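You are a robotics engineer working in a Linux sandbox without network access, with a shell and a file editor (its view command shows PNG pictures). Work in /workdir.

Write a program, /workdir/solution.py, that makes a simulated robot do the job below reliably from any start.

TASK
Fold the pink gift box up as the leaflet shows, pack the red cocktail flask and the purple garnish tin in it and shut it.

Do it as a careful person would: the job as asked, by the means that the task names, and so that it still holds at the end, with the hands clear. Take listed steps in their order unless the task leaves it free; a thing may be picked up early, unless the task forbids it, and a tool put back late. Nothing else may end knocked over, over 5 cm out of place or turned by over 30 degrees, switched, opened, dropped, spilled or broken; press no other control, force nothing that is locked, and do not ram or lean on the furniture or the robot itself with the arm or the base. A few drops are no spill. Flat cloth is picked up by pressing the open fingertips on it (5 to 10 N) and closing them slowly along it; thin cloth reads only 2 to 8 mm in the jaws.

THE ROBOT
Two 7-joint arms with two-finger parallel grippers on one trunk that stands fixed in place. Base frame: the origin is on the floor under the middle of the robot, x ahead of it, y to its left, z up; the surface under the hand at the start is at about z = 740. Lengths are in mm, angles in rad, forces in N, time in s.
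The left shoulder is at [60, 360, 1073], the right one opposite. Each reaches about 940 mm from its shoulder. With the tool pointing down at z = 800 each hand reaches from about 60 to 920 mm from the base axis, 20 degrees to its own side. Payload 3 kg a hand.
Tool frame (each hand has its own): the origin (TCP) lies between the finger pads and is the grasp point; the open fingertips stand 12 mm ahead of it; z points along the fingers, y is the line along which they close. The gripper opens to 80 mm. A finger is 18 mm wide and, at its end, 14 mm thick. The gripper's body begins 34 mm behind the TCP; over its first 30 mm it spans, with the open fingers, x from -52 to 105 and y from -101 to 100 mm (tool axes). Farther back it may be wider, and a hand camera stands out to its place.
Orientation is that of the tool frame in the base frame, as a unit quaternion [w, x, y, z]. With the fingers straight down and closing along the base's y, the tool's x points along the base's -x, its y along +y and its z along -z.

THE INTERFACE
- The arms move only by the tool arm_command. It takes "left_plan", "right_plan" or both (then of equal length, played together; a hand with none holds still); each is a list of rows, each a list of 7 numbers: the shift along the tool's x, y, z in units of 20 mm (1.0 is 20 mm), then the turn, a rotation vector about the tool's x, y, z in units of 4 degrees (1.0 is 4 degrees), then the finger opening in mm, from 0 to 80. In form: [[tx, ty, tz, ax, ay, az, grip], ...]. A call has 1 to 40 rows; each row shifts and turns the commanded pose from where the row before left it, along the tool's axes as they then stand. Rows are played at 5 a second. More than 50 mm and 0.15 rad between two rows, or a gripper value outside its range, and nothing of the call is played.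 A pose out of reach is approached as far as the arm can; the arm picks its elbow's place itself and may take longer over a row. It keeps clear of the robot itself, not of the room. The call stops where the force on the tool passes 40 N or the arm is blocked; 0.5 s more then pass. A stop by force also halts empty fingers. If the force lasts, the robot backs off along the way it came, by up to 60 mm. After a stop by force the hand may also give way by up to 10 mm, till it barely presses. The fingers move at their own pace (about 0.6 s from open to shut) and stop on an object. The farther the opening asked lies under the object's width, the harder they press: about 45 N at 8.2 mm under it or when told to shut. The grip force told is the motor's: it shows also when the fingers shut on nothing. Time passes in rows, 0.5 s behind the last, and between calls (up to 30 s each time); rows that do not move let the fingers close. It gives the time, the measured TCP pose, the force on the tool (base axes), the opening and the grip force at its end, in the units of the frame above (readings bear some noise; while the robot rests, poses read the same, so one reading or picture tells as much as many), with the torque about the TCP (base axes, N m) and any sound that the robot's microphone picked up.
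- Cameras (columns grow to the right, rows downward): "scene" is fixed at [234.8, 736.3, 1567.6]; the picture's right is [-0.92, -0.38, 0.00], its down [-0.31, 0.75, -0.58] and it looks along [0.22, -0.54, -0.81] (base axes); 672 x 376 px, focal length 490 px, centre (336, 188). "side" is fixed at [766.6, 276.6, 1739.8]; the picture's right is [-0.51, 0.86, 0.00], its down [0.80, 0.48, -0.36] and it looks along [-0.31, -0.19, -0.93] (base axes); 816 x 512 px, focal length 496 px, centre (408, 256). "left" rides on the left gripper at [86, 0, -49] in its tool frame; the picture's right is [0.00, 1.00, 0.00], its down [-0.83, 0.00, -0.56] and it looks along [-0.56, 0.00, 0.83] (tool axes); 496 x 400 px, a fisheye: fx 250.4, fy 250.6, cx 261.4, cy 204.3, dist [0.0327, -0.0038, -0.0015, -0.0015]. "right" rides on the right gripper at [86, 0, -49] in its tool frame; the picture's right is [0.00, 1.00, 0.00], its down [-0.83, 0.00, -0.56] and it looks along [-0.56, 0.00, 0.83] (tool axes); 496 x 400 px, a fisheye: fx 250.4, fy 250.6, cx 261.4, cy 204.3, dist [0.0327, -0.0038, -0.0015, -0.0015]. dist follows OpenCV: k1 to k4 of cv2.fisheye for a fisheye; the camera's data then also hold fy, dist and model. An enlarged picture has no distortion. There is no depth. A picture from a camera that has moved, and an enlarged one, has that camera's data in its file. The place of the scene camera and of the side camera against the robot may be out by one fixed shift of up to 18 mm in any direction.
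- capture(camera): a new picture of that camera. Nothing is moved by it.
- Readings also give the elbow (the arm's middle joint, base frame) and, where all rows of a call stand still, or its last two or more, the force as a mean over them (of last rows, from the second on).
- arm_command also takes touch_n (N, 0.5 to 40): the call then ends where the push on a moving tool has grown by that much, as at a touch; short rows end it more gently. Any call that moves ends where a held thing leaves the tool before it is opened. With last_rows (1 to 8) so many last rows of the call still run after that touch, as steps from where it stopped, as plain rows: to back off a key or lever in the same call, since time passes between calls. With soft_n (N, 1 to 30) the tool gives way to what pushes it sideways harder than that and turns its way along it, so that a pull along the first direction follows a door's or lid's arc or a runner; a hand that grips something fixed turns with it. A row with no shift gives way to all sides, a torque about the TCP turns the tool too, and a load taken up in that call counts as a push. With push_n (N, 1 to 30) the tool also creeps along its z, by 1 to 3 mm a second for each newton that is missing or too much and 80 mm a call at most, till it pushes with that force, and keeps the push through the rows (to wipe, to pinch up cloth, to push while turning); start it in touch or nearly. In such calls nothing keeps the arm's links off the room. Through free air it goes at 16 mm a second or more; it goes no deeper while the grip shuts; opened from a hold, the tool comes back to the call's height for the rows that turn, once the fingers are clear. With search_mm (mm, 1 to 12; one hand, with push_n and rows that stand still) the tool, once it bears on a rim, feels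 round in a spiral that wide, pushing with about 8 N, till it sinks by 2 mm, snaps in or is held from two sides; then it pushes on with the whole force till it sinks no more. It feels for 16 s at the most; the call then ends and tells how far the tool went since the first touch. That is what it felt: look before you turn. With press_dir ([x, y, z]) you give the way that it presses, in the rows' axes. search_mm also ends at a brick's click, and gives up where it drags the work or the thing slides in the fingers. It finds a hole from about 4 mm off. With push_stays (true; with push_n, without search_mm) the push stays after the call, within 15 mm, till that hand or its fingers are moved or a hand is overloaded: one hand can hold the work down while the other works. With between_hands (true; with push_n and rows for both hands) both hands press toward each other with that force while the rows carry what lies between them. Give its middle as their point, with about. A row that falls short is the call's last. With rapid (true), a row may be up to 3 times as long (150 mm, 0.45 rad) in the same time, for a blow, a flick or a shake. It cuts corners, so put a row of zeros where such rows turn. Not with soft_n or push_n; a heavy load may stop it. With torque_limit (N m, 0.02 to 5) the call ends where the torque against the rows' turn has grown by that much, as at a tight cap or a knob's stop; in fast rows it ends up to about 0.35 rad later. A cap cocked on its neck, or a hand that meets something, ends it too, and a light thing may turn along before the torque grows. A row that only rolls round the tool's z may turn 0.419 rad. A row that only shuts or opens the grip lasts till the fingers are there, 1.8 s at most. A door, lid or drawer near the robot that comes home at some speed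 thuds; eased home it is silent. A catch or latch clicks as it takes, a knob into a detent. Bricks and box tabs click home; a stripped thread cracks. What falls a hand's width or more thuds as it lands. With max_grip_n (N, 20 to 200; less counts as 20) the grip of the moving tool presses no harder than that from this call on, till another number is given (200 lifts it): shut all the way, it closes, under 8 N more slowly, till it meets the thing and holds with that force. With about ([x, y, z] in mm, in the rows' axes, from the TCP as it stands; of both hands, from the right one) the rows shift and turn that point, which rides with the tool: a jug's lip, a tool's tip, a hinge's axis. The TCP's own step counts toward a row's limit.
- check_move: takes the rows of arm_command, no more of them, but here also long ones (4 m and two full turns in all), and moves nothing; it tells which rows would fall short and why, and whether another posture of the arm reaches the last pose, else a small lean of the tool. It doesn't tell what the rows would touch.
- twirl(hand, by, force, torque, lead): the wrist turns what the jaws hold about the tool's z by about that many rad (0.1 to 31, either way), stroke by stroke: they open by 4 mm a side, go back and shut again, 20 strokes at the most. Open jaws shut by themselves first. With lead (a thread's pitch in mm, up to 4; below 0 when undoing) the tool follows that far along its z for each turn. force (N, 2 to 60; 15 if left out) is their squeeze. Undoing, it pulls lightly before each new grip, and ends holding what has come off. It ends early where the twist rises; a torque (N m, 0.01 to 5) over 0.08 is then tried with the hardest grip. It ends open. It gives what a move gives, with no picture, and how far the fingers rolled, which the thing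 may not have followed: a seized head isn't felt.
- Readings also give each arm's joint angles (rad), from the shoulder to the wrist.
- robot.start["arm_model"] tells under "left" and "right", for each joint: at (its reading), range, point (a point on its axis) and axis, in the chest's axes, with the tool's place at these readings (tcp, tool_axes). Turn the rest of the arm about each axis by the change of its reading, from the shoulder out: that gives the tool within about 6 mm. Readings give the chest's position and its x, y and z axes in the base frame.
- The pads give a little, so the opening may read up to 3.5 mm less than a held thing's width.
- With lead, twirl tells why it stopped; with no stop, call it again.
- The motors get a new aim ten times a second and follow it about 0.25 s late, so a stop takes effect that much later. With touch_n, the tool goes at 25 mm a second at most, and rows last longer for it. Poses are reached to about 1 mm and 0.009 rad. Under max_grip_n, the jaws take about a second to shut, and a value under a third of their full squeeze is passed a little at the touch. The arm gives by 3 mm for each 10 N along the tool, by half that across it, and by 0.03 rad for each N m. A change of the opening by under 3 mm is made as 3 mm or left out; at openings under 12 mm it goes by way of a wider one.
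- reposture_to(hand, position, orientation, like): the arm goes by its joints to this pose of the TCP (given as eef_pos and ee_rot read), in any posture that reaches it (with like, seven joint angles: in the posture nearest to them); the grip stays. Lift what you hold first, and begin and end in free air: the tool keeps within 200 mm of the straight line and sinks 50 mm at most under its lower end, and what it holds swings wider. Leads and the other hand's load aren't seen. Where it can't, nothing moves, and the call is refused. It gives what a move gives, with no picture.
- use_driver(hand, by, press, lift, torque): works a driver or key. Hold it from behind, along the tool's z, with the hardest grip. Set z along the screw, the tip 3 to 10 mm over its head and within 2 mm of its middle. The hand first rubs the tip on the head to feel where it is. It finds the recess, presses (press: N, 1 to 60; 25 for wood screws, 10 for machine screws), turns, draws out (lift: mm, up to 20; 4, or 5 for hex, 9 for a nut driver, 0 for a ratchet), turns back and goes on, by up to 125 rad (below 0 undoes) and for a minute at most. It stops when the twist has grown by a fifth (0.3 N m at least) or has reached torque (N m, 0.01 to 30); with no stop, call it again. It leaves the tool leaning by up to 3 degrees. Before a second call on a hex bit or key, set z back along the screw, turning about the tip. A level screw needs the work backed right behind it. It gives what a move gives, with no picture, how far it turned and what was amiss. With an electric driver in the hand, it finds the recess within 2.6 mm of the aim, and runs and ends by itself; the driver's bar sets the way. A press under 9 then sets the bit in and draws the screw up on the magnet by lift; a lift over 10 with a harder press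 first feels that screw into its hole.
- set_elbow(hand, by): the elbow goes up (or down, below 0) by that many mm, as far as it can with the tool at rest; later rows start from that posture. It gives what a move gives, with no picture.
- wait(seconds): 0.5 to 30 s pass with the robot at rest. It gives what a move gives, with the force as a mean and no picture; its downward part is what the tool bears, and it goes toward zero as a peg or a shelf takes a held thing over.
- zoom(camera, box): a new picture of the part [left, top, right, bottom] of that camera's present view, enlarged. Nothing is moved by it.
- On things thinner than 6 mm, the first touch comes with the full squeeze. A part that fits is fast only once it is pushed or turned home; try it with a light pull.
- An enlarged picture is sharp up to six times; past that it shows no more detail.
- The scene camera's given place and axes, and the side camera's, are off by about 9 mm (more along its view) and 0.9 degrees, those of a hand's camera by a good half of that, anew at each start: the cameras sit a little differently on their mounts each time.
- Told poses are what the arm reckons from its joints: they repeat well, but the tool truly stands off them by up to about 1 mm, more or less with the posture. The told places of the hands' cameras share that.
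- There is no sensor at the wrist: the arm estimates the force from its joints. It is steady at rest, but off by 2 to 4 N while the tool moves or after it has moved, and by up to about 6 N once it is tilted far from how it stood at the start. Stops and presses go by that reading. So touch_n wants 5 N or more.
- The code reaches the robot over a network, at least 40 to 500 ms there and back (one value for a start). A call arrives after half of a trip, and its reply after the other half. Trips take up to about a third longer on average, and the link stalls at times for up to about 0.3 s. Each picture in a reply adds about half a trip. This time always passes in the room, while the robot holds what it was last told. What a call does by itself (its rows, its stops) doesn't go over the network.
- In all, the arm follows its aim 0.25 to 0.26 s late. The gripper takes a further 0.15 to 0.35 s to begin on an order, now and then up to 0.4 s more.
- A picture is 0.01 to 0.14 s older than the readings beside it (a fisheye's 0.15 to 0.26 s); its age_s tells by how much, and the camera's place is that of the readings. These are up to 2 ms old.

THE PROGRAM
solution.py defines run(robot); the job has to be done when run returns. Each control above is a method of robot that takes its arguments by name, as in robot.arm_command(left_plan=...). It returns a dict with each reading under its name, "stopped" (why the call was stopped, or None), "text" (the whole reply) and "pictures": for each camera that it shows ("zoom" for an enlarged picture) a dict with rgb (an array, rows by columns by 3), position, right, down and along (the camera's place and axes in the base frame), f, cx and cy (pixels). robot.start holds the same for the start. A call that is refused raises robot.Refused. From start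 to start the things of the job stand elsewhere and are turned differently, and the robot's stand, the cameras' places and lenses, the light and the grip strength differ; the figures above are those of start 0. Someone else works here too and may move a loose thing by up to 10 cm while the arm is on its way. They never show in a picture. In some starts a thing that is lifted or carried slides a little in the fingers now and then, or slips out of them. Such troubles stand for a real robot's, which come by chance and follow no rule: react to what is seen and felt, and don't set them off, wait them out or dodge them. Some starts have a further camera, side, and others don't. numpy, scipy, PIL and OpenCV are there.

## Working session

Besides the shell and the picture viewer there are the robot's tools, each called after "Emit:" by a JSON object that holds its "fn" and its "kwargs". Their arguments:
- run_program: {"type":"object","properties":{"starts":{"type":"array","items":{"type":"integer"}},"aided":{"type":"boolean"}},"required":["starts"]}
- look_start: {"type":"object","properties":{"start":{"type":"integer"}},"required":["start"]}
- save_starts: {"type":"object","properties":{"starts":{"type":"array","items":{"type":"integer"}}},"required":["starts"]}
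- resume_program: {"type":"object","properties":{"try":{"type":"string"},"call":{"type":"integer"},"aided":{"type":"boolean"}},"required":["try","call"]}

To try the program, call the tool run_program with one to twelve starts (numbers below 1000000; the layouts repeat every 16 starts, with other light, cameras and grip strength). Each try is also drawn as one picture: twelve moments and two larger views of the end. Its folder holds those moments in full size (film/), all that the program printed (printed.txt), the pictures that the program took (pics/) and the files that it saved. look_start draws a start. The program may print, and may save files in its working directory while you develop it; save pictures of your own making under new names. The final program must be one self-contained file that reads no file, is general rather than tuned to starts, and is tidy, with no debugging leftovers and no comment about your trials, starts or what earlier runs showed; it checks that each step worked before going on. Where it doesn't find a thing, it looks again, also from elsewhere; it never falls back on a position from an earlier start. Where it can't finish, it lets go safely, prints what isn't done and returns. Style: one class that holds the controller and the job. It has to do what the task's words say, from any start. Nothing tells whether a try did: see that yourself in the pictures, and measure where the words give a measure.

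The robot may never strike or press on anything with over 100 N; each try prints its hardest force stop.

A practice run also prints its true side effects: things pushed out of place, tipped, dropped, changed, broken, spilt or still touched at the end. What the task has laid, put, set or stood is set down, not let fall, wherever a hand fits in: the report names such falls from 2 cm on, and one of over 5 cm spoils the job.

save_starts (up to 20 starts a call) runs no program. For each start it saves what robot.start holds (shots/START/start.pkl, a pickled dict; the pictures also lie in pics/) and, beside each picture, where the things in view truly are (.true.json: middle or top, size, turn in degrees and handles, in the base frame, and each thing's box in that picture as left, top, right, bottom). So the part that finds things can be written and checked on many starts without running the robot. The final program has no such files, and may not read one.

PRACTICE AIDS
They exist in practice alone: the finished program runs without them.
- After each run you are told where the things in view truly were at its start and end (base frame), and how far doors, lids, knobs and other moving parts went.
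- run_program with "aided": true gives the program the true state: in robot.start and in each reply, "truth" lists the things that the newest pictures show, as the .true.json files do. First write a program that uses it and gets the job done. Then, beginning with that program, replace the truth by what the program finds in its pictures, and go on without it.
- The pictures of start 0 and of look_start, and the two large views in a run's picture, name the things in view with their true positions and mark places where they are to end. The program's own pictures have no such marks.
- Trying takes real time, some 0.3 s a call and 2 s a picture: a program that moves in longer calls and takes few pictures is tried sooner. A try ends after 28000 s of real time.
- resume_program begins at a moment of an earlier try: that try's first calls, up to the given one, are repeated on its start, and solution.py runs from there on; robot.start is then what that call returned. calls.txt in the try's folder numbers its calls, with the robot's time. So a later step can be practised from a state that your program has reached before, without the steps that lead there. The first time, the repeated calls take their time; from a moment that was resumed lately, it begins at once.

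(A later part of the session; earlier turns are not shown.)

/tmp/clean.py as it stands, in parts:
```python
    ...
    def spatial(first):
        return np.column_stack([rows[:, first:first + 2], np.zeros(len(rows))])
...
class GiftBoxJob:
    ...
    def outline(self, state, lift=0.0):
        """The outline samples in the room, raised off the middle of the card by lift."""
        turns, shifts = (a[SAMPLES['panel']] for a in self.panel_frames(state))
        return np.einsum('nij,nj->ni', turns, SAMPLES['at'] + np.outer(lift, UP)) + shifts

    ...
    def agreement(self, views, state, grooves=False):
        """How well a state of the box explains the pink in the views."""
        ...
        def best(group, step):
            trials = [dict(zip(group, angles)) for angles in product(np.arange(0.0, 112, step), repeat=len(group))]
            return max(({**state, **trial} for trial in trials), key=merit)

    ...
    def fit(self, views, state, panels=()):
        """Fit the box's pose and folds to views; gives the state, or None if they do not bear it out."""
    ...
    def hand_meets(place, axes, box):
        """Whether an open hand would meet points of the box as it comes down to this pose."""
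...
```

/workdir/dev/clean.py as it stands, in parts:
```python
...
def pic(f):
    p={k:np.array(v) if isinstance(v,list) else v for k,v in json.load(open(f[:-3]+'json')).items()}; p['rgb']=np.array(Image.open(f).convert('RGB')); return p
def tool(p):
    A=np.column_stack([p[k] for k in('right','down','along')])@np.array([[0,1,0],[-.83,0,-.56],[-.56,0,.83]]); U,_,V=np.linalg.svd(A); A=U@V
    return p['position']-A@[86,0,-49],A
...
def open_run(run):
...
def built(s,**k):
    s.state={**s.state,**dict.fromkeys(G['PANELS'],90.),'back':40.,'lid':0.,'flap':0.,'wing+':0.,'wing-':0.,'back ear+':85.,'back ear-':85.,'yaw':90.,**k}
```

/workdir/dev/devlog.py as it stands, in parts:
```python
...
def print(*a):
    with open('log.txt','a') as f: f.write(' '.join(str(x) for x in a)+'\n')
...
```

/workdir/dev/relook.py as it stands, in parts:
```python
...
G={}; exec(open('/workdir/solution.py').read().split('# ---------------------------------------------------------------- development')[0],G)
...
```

View /tmp/seq.png

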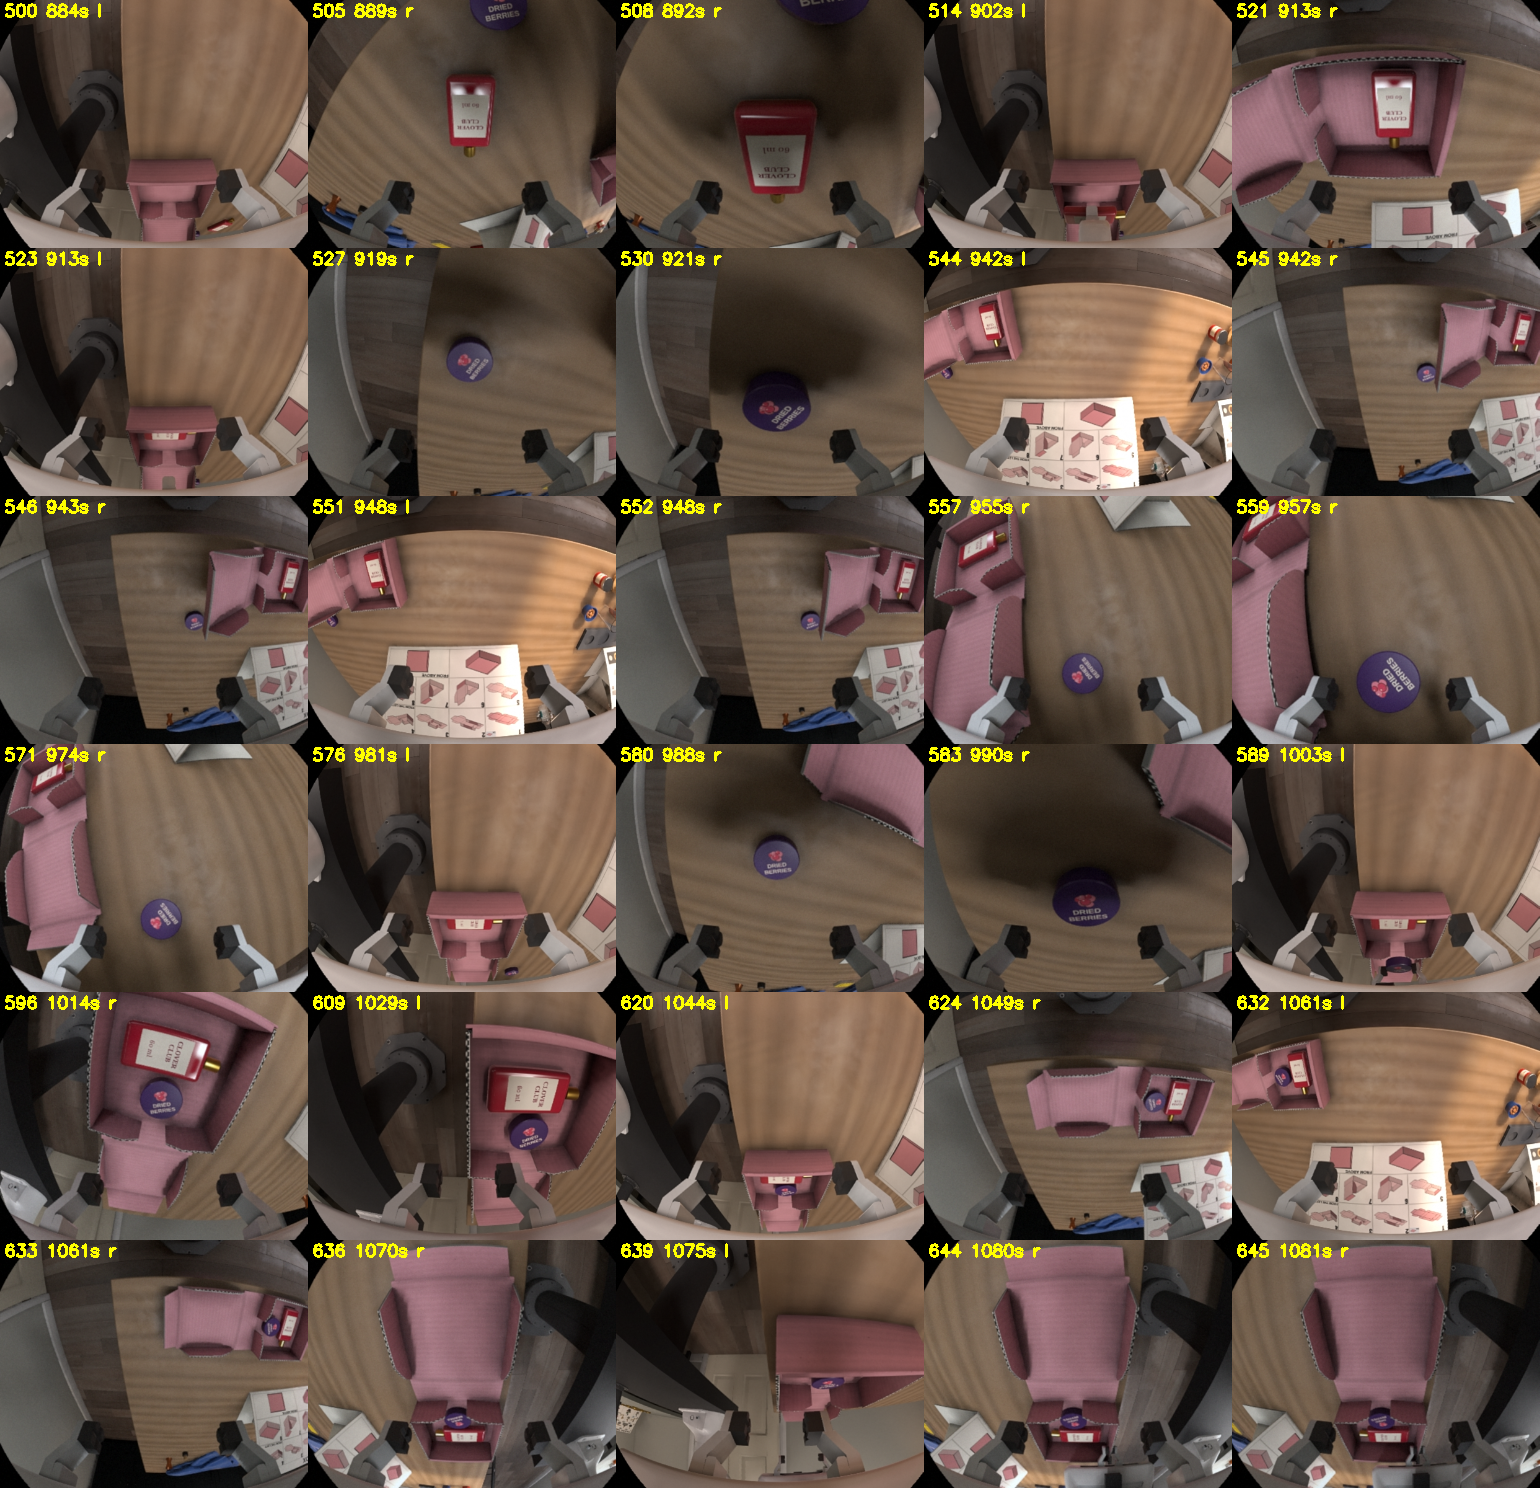

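```bash
cd /workdir && sed -n 520,688p solution.py; sed -n 742,793p solution.py; grep -n "OPEN_BOX" solution.py | head -2; grep -n -A3 "^OPEN_BOX" solution.py
```

```text
    def rows(self, hand, way, step, turn, gradual=False):
        """Rows that take a hand along a way of (place, turn) or (place, turn, opening).

        The fingers move at the start of each leg or, if gradual, in steps along it.
        """
        (place, axes), opening, rows = self.aim[hand], self.opening[hand], []
        for goal, goal_axes, *change in way:
            before, opening = opening, change[0] if change else opening
            spin = Rotation.from_matrix(axes.T @ goal_axes).as_rotvec()
            count = max(1, int(np.ceil(max(np.linalg.norm(goal - place) / step, np.linalg.norm(spin) / turn))))
            for left in range(count)[::-1]:
                lag = gradual * 4 * int((before - opening) * left / count / 4)
                rows.append([*(axes.T @ (goal - place) / count / 20), *(np.degrees(spin) / count / 4), opening + lag])
                axes = axes @ Rotation.from_rotvec(spin / count).as_matrix()
            place, axes = goal, goal_axes
        return [[float(value) for value in row] for row in rows], opening

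    def play(self, ways, step=40.0, turn=0.14, rest=0, gradual=False, **options):
        """Move hands along their ways together, then rest for some rows; raises if they are stopped."""
        plans = {}
        for hand, way in ways.items():
            plans[hand], self.opening[hand] = self.rows(hand, way, step, turn, gradual)
            self.aim[hand] = way[-1][:2] if way else self.aim[hand]
        length = max(map(len, plans.values())) + rest
        for hand, plan in plans.items():
            plan += [[0.0] * 6 + [float(self.opening[hand])]] * (length - len(plan))
        for first in range(0, length, 40):
            try:
                reply = self.call('arm_command', **options,
                                  **{hand + '_plan': plan[first:first + 40] for hand, plan in plans.items()})
                if reply['stopped']:    # both hands start anew from where they are
                    self.aim = {hand: self.pose(hand) for hand in HANDS}
                if reply['stopped'] or 'out of reach' in reply['text']:
                    raise RuntimeError(reply['stopped'] or 'a pose is out of reach')
            except RuntimeError:
                self.aim.update({hand: self.pose(hand) for hand in ways})
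                raise

    def move(self, hand, way, **options):
        self.play({hand: way}, **options)

    def grip(self, hand, opening):
        """Open or shut the fingers; gives how far apart they end."""
        self.opening[hand] = opening
        self.move(hand, [], rest=2)
        return self.width(hand)

    def dwell(self, seconds):
        self.call('wait', seconds=seconds)

    def feasible(self, *legs):
        """Whether the arms can follow these (hand, way) legs, one hand after the other."""
        for step, turn in ((50, 0.15), (100, 0.3), (250, 0.7), (1000, 1.5)):
            parts = [self.rows(hand, way, step, turn)[0] for hand, way in legs]
            if sum(map(len, parts)) <= 40:
                break
        plans = {hand + '_plan': [row if other == hand else [0.0] * 6 + [float(self.opening[hand])]
                                  for (other, _), rows in zip(legs, parts) for row in rows]
                 for hand, _ in legs}
        return not any('short' in key for key in self.call('check_move', **plans))

    @staticmethod
    def heading(hand, axes):
        """Where a hand's camera points round the vertical, counted within the range of its wrist."""
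        low = -55 if hand == 'left' else 55
        return (np.degrees(np.arctan2(axes[1, 0] + axes[0, 1], axes[0, 0] - axes[1, 1])) - low) % 360 + low

    def routes(self, hand, goal, opening, lowest=130.0):
        """Ways to a pose over the top of the box: straight, then by the hand's own side."""
        top = max(TABLE + lowest, self.outline(self.state)[:, 2].max() + 60)
        own = self.axes[:, 0] * (1 if hand == 'left' else -1)

        def raised(pose, extra=0.0):
            return np.array([*pose[0][:2], max(pose[0][2], top + extra)]), pose[1]

        def aside(pose):
            return pose[0] + own * max(0, 200 - own @ (pose[0] - self.at(0, 0, 0))), pose[1]

        def across(start, end):
            first, last = self.heading(hand, start[1]), self.heading(hand, end[1])
            halfway = [((start[0] + end[0]) / 2, upright((first + last) / 2))] if abs(first - last) > 100 else []
            return [(*pose, opening) for pose in halfway + [end]]
        for extra in (0, 80):
            start, end = raised(self.aim[hand], extra), raised(goal, extra)
            yield [start, *across(start, end), goal]
            yield [start, aside(start), *across(aside(start), aside(end)), end, goal]

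    def straighten(self, hand):
        """Bring an elbow, which wanders as the arm moves, to where it keeps the arm clear of the other one."""
        for _ in range(7):
            joints, place = np.array(self.reading[hand + '_joint angles']), self.pose(hand)[0]
            twist = joints[2] - self.elbows[hand]
            free = place[2] > TABLE + 90 and np.linalg.norm(place - self.pose(OTHER[hand])[0]) > 200
            if abs(twist) < 0.15 or not free:
                return
            like = joints + np.clip(twist, -0.5, 0.5) * np.array([np.cos(joints[1]), 0, -1, 0, 0, 0, 0])
            if np.linalg.norm(place - PARK[hand]) < 20 and abs(twist) > 0.6:
                like = self.home.get(hand, like)
            with suppress(RuntimeError):
                self.call('reposture_to', hand=hand, position=place.tolist(),
                          orientation=list(self.reading[hand + '_ee_rot']), like=like.tolist())
            self.aim[hand] = self.pose(hand)

    @contextmanager
    def elbow_at(self, hand, angle):
        """Keep an elbow farther in or out than usual for a while."""
        self.elbows[hand] = angle
        try:
            yield
        finally:
            self.elbows[hand] = ELBOW_OUT[hand]
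        self.straighten(hand)

    @contextmanager
    def elbow_low(self, hand):
        """Keep an elbow out and down for a while, which turns the wrist's motor away from the other arm."""
        with self.elbow_at(hand, 0.8):
            self.straighten(hand)
            self.call('set_elbow', hand=hand, by=LOW_ELBOW - self.reading[hand + '_elbow'][2])
            self.aim[hand], self.elbows[hand] = self.pose(hand), self.reading[hand + '_joint angles'][2]
            yield

    def travel(self, hand, goal, opening=80.0, **options):
        """Go to a pose in free air by the first route that is open; a twisted arm goes by its place of rest."""
        twisted = abs(self.reading[hand + '_joint angles'][2]) > max(1.1, self.elbows[hand] + 0.5)
        if twisted and self.width(hand) < self.opening[hand] + 5 and goal[0] is not PARK[hand]:
            with suppress(RuntimeError):
                self.park(hand)
        self.straighten(hand)
        for way in self.routes(hand, goal, opening, **options):
            if self.feasible((hand, way)):
                self.move(hand, way, rest=2)
                self.aim[hand] = self.pose(hand)
                return
        raise RuntimeError(f'the {hand} hand finds no way')

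    def rise(self, hand, height):
        """Take the load off a hand and lift it straight up."""
        place, axes = self.pose(hand)[0], self.aim[hand][1]
        self.move(hand, [(place, axes), (place + UP * height, axes)])

    def let_go(self, hand, opening=36.0, back=35.0, up=60.0):
        """Open the fingers, draw them back along themselves and lift the hand away."""
        self.move(hand, [(self.pose(hand)[0], self.aim[hand][1])])
        self.grip(hand, max(opening, self.opening[hand]))
        place, axes = self.aim[hand]
        place = place - axes[:, 2] * back
        outward = self.axes[:, 0] * -(axes[:, 2] @ self.axes[:, 0])     # the way it leans, from the other hand
        self.move(hand, [(place, axes), (place + (UP + 2 * outward) * up, axes)])

    def release(self):
        """The holding hand lets the card go."""
        hand, self.holder = self.holder, None
        if hand and self.pinching:
            self.let_go(hand)
            if self.state['inner'] < 80:    # only the locked front keeps the wall from springing back
                self.state[self.side(1)] = min(self.state[self.side(1)], 76.0)
        elif hand:
            self.rise(hand, 90)

    def park(self, *hands):
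        """Take hands up to their places of rest."""
        for hand in hands or sorted(HANDS, key=lambda name: -self.aim[name][0][2]):
            if np.linalg.norm(self.aim[hand][0] - PARK[hand]) > 20:
                self.travel(hand, (PARK[hand], DOWN))
                self.home.setdefault(hand, np.array(self.reading[hand + '_joint angles']))

    # ------------------------------------------------------------ poses at the box

    def capture(self, hand):
        return self.make_view(hand, self.call('capture', camera=hand)['pictures'][hand])

    def fit(self, views, state, panels=()):
        """Fit the box's pose and folds to views; gives the state, or None if they do not bear it out."""
        spread = {'x': 8.0, 'y': 8.0, 'yaw': 3.0}
        spread.update({name: 2.0 for name in PANELS if state[name] > 10})
        spread.update({name: 3.0 for name, cue in (('lid', 'back'), ('pitch', 'pitch')) if state[cue] > 10})
        for last in (False, True):
            fitted = self.scan(views, self.refine(views, state, spread, (14, 9, 5))[0], panels)
            fitted, _, count, share = self.refine(views, fitted, {**spread, **dict.fromkeys(panels, 5.0)}, (5, 3, 3))
            if count >= 25 and share >= np.interp(count, (25, 40), (0.8, 0.66)):
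                return fitted
            if not last:
                state = self.slide(views, state)
        return None

    def observe(self, hand, *panels):
        """Measure the box, above all these panels, from where a hand is; gives how far it had moved."""
        state = self.fit([self.capture(hand)], self.state, panels)
        if state is None:
            raise RuntimeError('the box does not look as it should')
        moved = np.hypot(state['x'] - self.state['x'], state['y'] - self.state['y'])
        moved += 2 * abs(state['yaw'] - self.state['yaw'])
        self.state = state
        return moved

    def viewpoint(self, hand, end=False):
        """The pose at a hand's own end of the box from which it sees the work."""
        if hand == 'left':
            return self.tool((210, 20, 140), 0)
        if end:
            return self.tool((-390, 40, 140), 135)
        if self.state['back'] < 8:
            return self.tool((-200, 20, 140), 180)
        rocking = self.state['tipped'] or self.state['flap'] < 35       # this takes the left hand far over
        return self.tool((-300 if rocking else -200, 70, 260), 90)

    def look(self, hand, *panels, end=False):
        """Take a hand to its viewpoint, the other one out of its way, and measure the box."""
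        viewpoint, other = self.viewpoint(hand, end), OTHER[hand]
        if other != self.holder and np.linalg.norm(viewpoint[0] - self.aim[other][0]) < 150:
            self.travel(other, self.viewpoint(other))
        if np.linalg.norm(viewpoint[0] - self.aim[hand][0]) > 15:
            self.travel(hand, viewpoint)
        self.observe(hand, *panels)

    def approach(self, hand, goal, opening):
        """Travel to a pose over the box and make sure that the box is still there."""
        self.travel(hand, goal, opening)
        if self.observe(hand) > 25:
            raise RuntimeError('the box has been moved')
152:OPEN_BOX = {**dict.fromkeys(PANELS, 90.0), 'back': 40.0, 'lid': 0.0, 'flap': 50.0}    # as it stands to be packed
1450:                and any(self.grips('right', name, middle, heading, self.at_station(OPEN_BOX) + [10, -10, 0])))
152:OPEN_BOX = {**dict.fromkeys(PANELS, 90.0), 'back': 40.0, 'lid': 0.0, 'flap': 50.0}    # as it stands to be packed
153-RINGS = [np.flatnonzero((SAMPLES['panel'] == i) & (SAMPLES['kind'] < 3)) for i in range(len(PANELS))]
154-
155-
```

```bash
cd /workdir && cat > /tmp/seq2.py <<'EOF'
import sys; sys.path.insert(0,'/workdir/dev')
from clean import *
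s,F,view=open_run('087_start176')
far=(np.array([440.,400,1040]),G['DOWN'])
built(s,x=451.,y=153.,flap=47.,**{'wing+':90.,'wing-':90.})
for c in (521,545,552,557,559,571,596,624):
    v=view(F[c],far); best=[]
    for b in range(0,50,3):
        st={**s.state,'back':float(b)}; best.append((round(s.agreement([v],st),3),b))
    st=s.fit([v],{**s.state,'back':float(max(best)[1])},('back','lid'))
    print(c,max(best),st and {k:round(st[k],1) for k in ('x','y','yaw','back','lid')})
s.state['back']=40.
box=s.outline(s.state); print('top of lid',box[box[:,2].argmax()].round())
a,b=tool(pic(F[552])),tool(pic(F[557]))
from scipy.spatial.transform import Slerp,Rotation as Ro
sl=Slerp([0,1],Ro.from_matrix([a[1],b[1]]))
for t in np.linspace(0,1,11):
    p=a[0]+(b[0]-a[0])*t; A=sl(t).as_matrix(); q=(box-p)@A
    d=min(np.linalg.norm(np.maximum(0,np.maximum(np.array(B)[:,0]-q,q-np.array(B)[:,1])),axis=1).min() for B in G['HAND_BLOCKS'])
    print(round(t,1),p.round(),round(d),s.hand_meets('right',p,A,box))
EOF
python3 /tmp/seq2.py
```

```text
521 (56873.867, 36) {'x': np.float64(443.7), 'y': np.float64(154.5), 'yaw': np.float64(92.5), 'back': np.float64(34.2), 'lid': np.float64(-0.0)}
545 (14830.791, 36) {'x': np.float64(443.0), 'y': np.float64(153.9), 'yaw': np.float64(92.7), 'back': np.float64(34.8), 'lid': np.float64(-0.4)}
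552 (14839.523, 36) {'x': np.float64(443.0), 'y': np.float64(153.9), 'yaw': np.float64(92.7), 'back': np.float64(34.8), 'lid': np.float64(-0.5)}
557 (37472.191, 27) {'x': np.float64(443.4), 'y': np.float64(154.3), 'yaw': np.float64(92.7), 'back': np.float64(29.3), 'lid': np.float64(-2.3)}
559 (34976.719, 15) {'x': np.float64(435.8), 'y': np.float64(171.7), 'yaw': np.float64(93.1), 'back': np.float64(11.3), 'lid': np.float64(-1.5)}
571 (29391.25, 12) {'x': np.float64(434.2), 'y': np.float64(181.4), 'yaw': np.float64(91.8), 'back': np.float64(4.0), 'lid': np.float64(-2.4)}
596 (44190.359, 0) {'x': np.float64(434.8), 'y': np.float64(180.6), 'yaw': np.float64(91.6), 'back': np.float64(-0.8), 'lid': np.float64(3.5)}
624 (26552.748, 3) {'x': np.float64(451.8), 'y': np.float64(151.1), 'yaw': np.float64(90.2), 'back': np.float64(3.6), 'lid': np.float64(-1.1)}
top of lid [396. -89. 918.]
0.0 [ 440. -172. 1041.] 156 False
0.1 [ 454. -163. 1022.] 142 False
0.2 [ 468. -155. 1004.] 126 False
0.3 [ 482. -147.  986.] 111 False
0.4 [ 495. -139.  968.] 96 False
0.5 [ 509. -131.  950.] 80 False
0.6 [ 523. -123.  931.] 63 False
0.7 [ 537. -114.  913.] 44 False
0.8 [ 550. -106.  895.] 26 False
0.9 [564. -98. 877.] 7 True
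1.0 [578. -90. 858.] 0 True
```

```bash
cd /workdir && cmp solution.py keep/solution_086.py && echo same && grep -n "def " src/e_job.py | head -100
```

```text
same
5:    def footprint(name, middle, heading):
16:    def room(self, name, points):
22:    def hand_meets(hand, place, axes, box):
33:    def hand_fits(self, hand, name, place, axes, box):
38:    def grips(self, hand, name, middle, heading, box, lean=0, height=HIGH_GRIP):
49:    def in_box(self, name):
53:    def inside(self, name):
57:    def at_station(self, folds):
61:    def in_path(self, points, shift=0.0):
68:    def leeway(self, name, middle, heading):
75:    def handy(self, name, middle, heading):
80:    def grasp(self, hand, name, leans=(0,), height=HIGH_GRIP, like=None):
91:    def pick(self, hand, name, leans=(0,), height=HIGH_GRIP):
112:    def haul(self, hand, name, goal, corners=()):
114:        def free(place, axes):
118:        def way_by(stops):
135:    def put(self, hand, pose, opening):
149:    def lay_down(self, hand, name, place, axes):
154:    def bring(self, hand, name, source, deliver):
163:    def moved(self, name, pose, spot, turn):
169:    def clear_spots(self, name, bare, turn, spare=0):
183:    def refuges(self, name, bare):
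191:    def free_spots(self, hand, name, pose):
196:        def suits(spot):
212:    def set_aside(self, name):
232:    def make_way(self, name):
234:        def frees(shift):
244:    def seek(self, name):
254:    def slot(self, name, sign):
266:    def pack(self, name):
281:        def deliver():
293:    def calibration_views(self):
303:    def survey(self):
322:    def choose_station(self):
332:    def hindering(self):
337:    def awkward(self):
341:    def make_room(self):
354:    def stand_clear(self):
366:    def step(self, what, action, done=None, panels=(), tries=4):
382:    def fold_step(self, what, action, least, *panels):
386:    def prepare(self):
394:    def fold_sides(self):
400:    def fold_ears(self):
406:    def fold_front(self):
410:    def fold_back(self):
421:    def pack_things(self):
426:    def shut_box(self):
430:    def run(self):
449:def run(robot):
```

```bash
cd /workdir && wc -l src/*.py && cat dev/mall.sh && cat /tmp/seq2.py
```

```text
   26 src/a2_init.py
  162 src/a_head.py
   47 src/b2_things.py
  254 src/b_see.py
  336 src/c_move.py
  547 src/d_hold.py
  450 src/e_job.py
 1822 total
#!/bin/bash
cd /workdir; python3 dev/mock3.py 0 1 2 3 4 5 6 7 > /tmp/m1.txt 2>&1 &  python3 dev/mock3.py 8 9 10 11 12 13 14 15 > /tmp/m2.txt 2>&1; wait; cat /tmp/m1.txt /tmp/m2.txt | grep -v 'hand-hand.*short 0\|^The box is folded\|r7$'
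import sys; sys.path.insert(0,'/workdir/dev')
from clean import *
s,F,view=open_run('087_start176')
far=(np.array([440.,400,1040]),G['DOWN'])
built(s,x=451.,y=153.,flap=47.,**{'wing+':90.,'wing-':90.})
for c in (521,545,552,557,559,571,596,624):
    v=view(F[c],far); best=[]
    for b in range(0,50,3):
        st={**s.state,'back':float(b)}; best.append((round(s.agreement([v],st),3),b))
    st=s.fit([v],{**s.state,'back':float(max(best)[1])},('back','lid'))
    print(c,max(best),st and {k:round(st[k],1) for k in ('x','y','yaw','back','lid')})
s.state['back']=40.
box=s.outline(s.state); print('top of lid',box[box[:,2].argmax()].round())
a,b=tool(pic(F[552])),tool(pic(F[557]))
from scipy.spatial.transform import Slerp,Rotation as Ro
sl=Slerp([0,1],Ro.from_matrix([a[1],b[1]]))
for t in np.linspace(0,1,11):
    p=a[0]+(b[0]-a[0])*t; A=sl(t).as_matrix(); q=(box-p)@A
    d=min(np.linalg.norm(np.maximum(0,np.maximum(np.array(B)[:,0]-q,q-np.array(B)[:,1])),axis=1).min() for B in G['HAND_BLOCKS'])
    print(round(t,1),p.round(),round(d),s.hand_meets('right',p,A,box))
```

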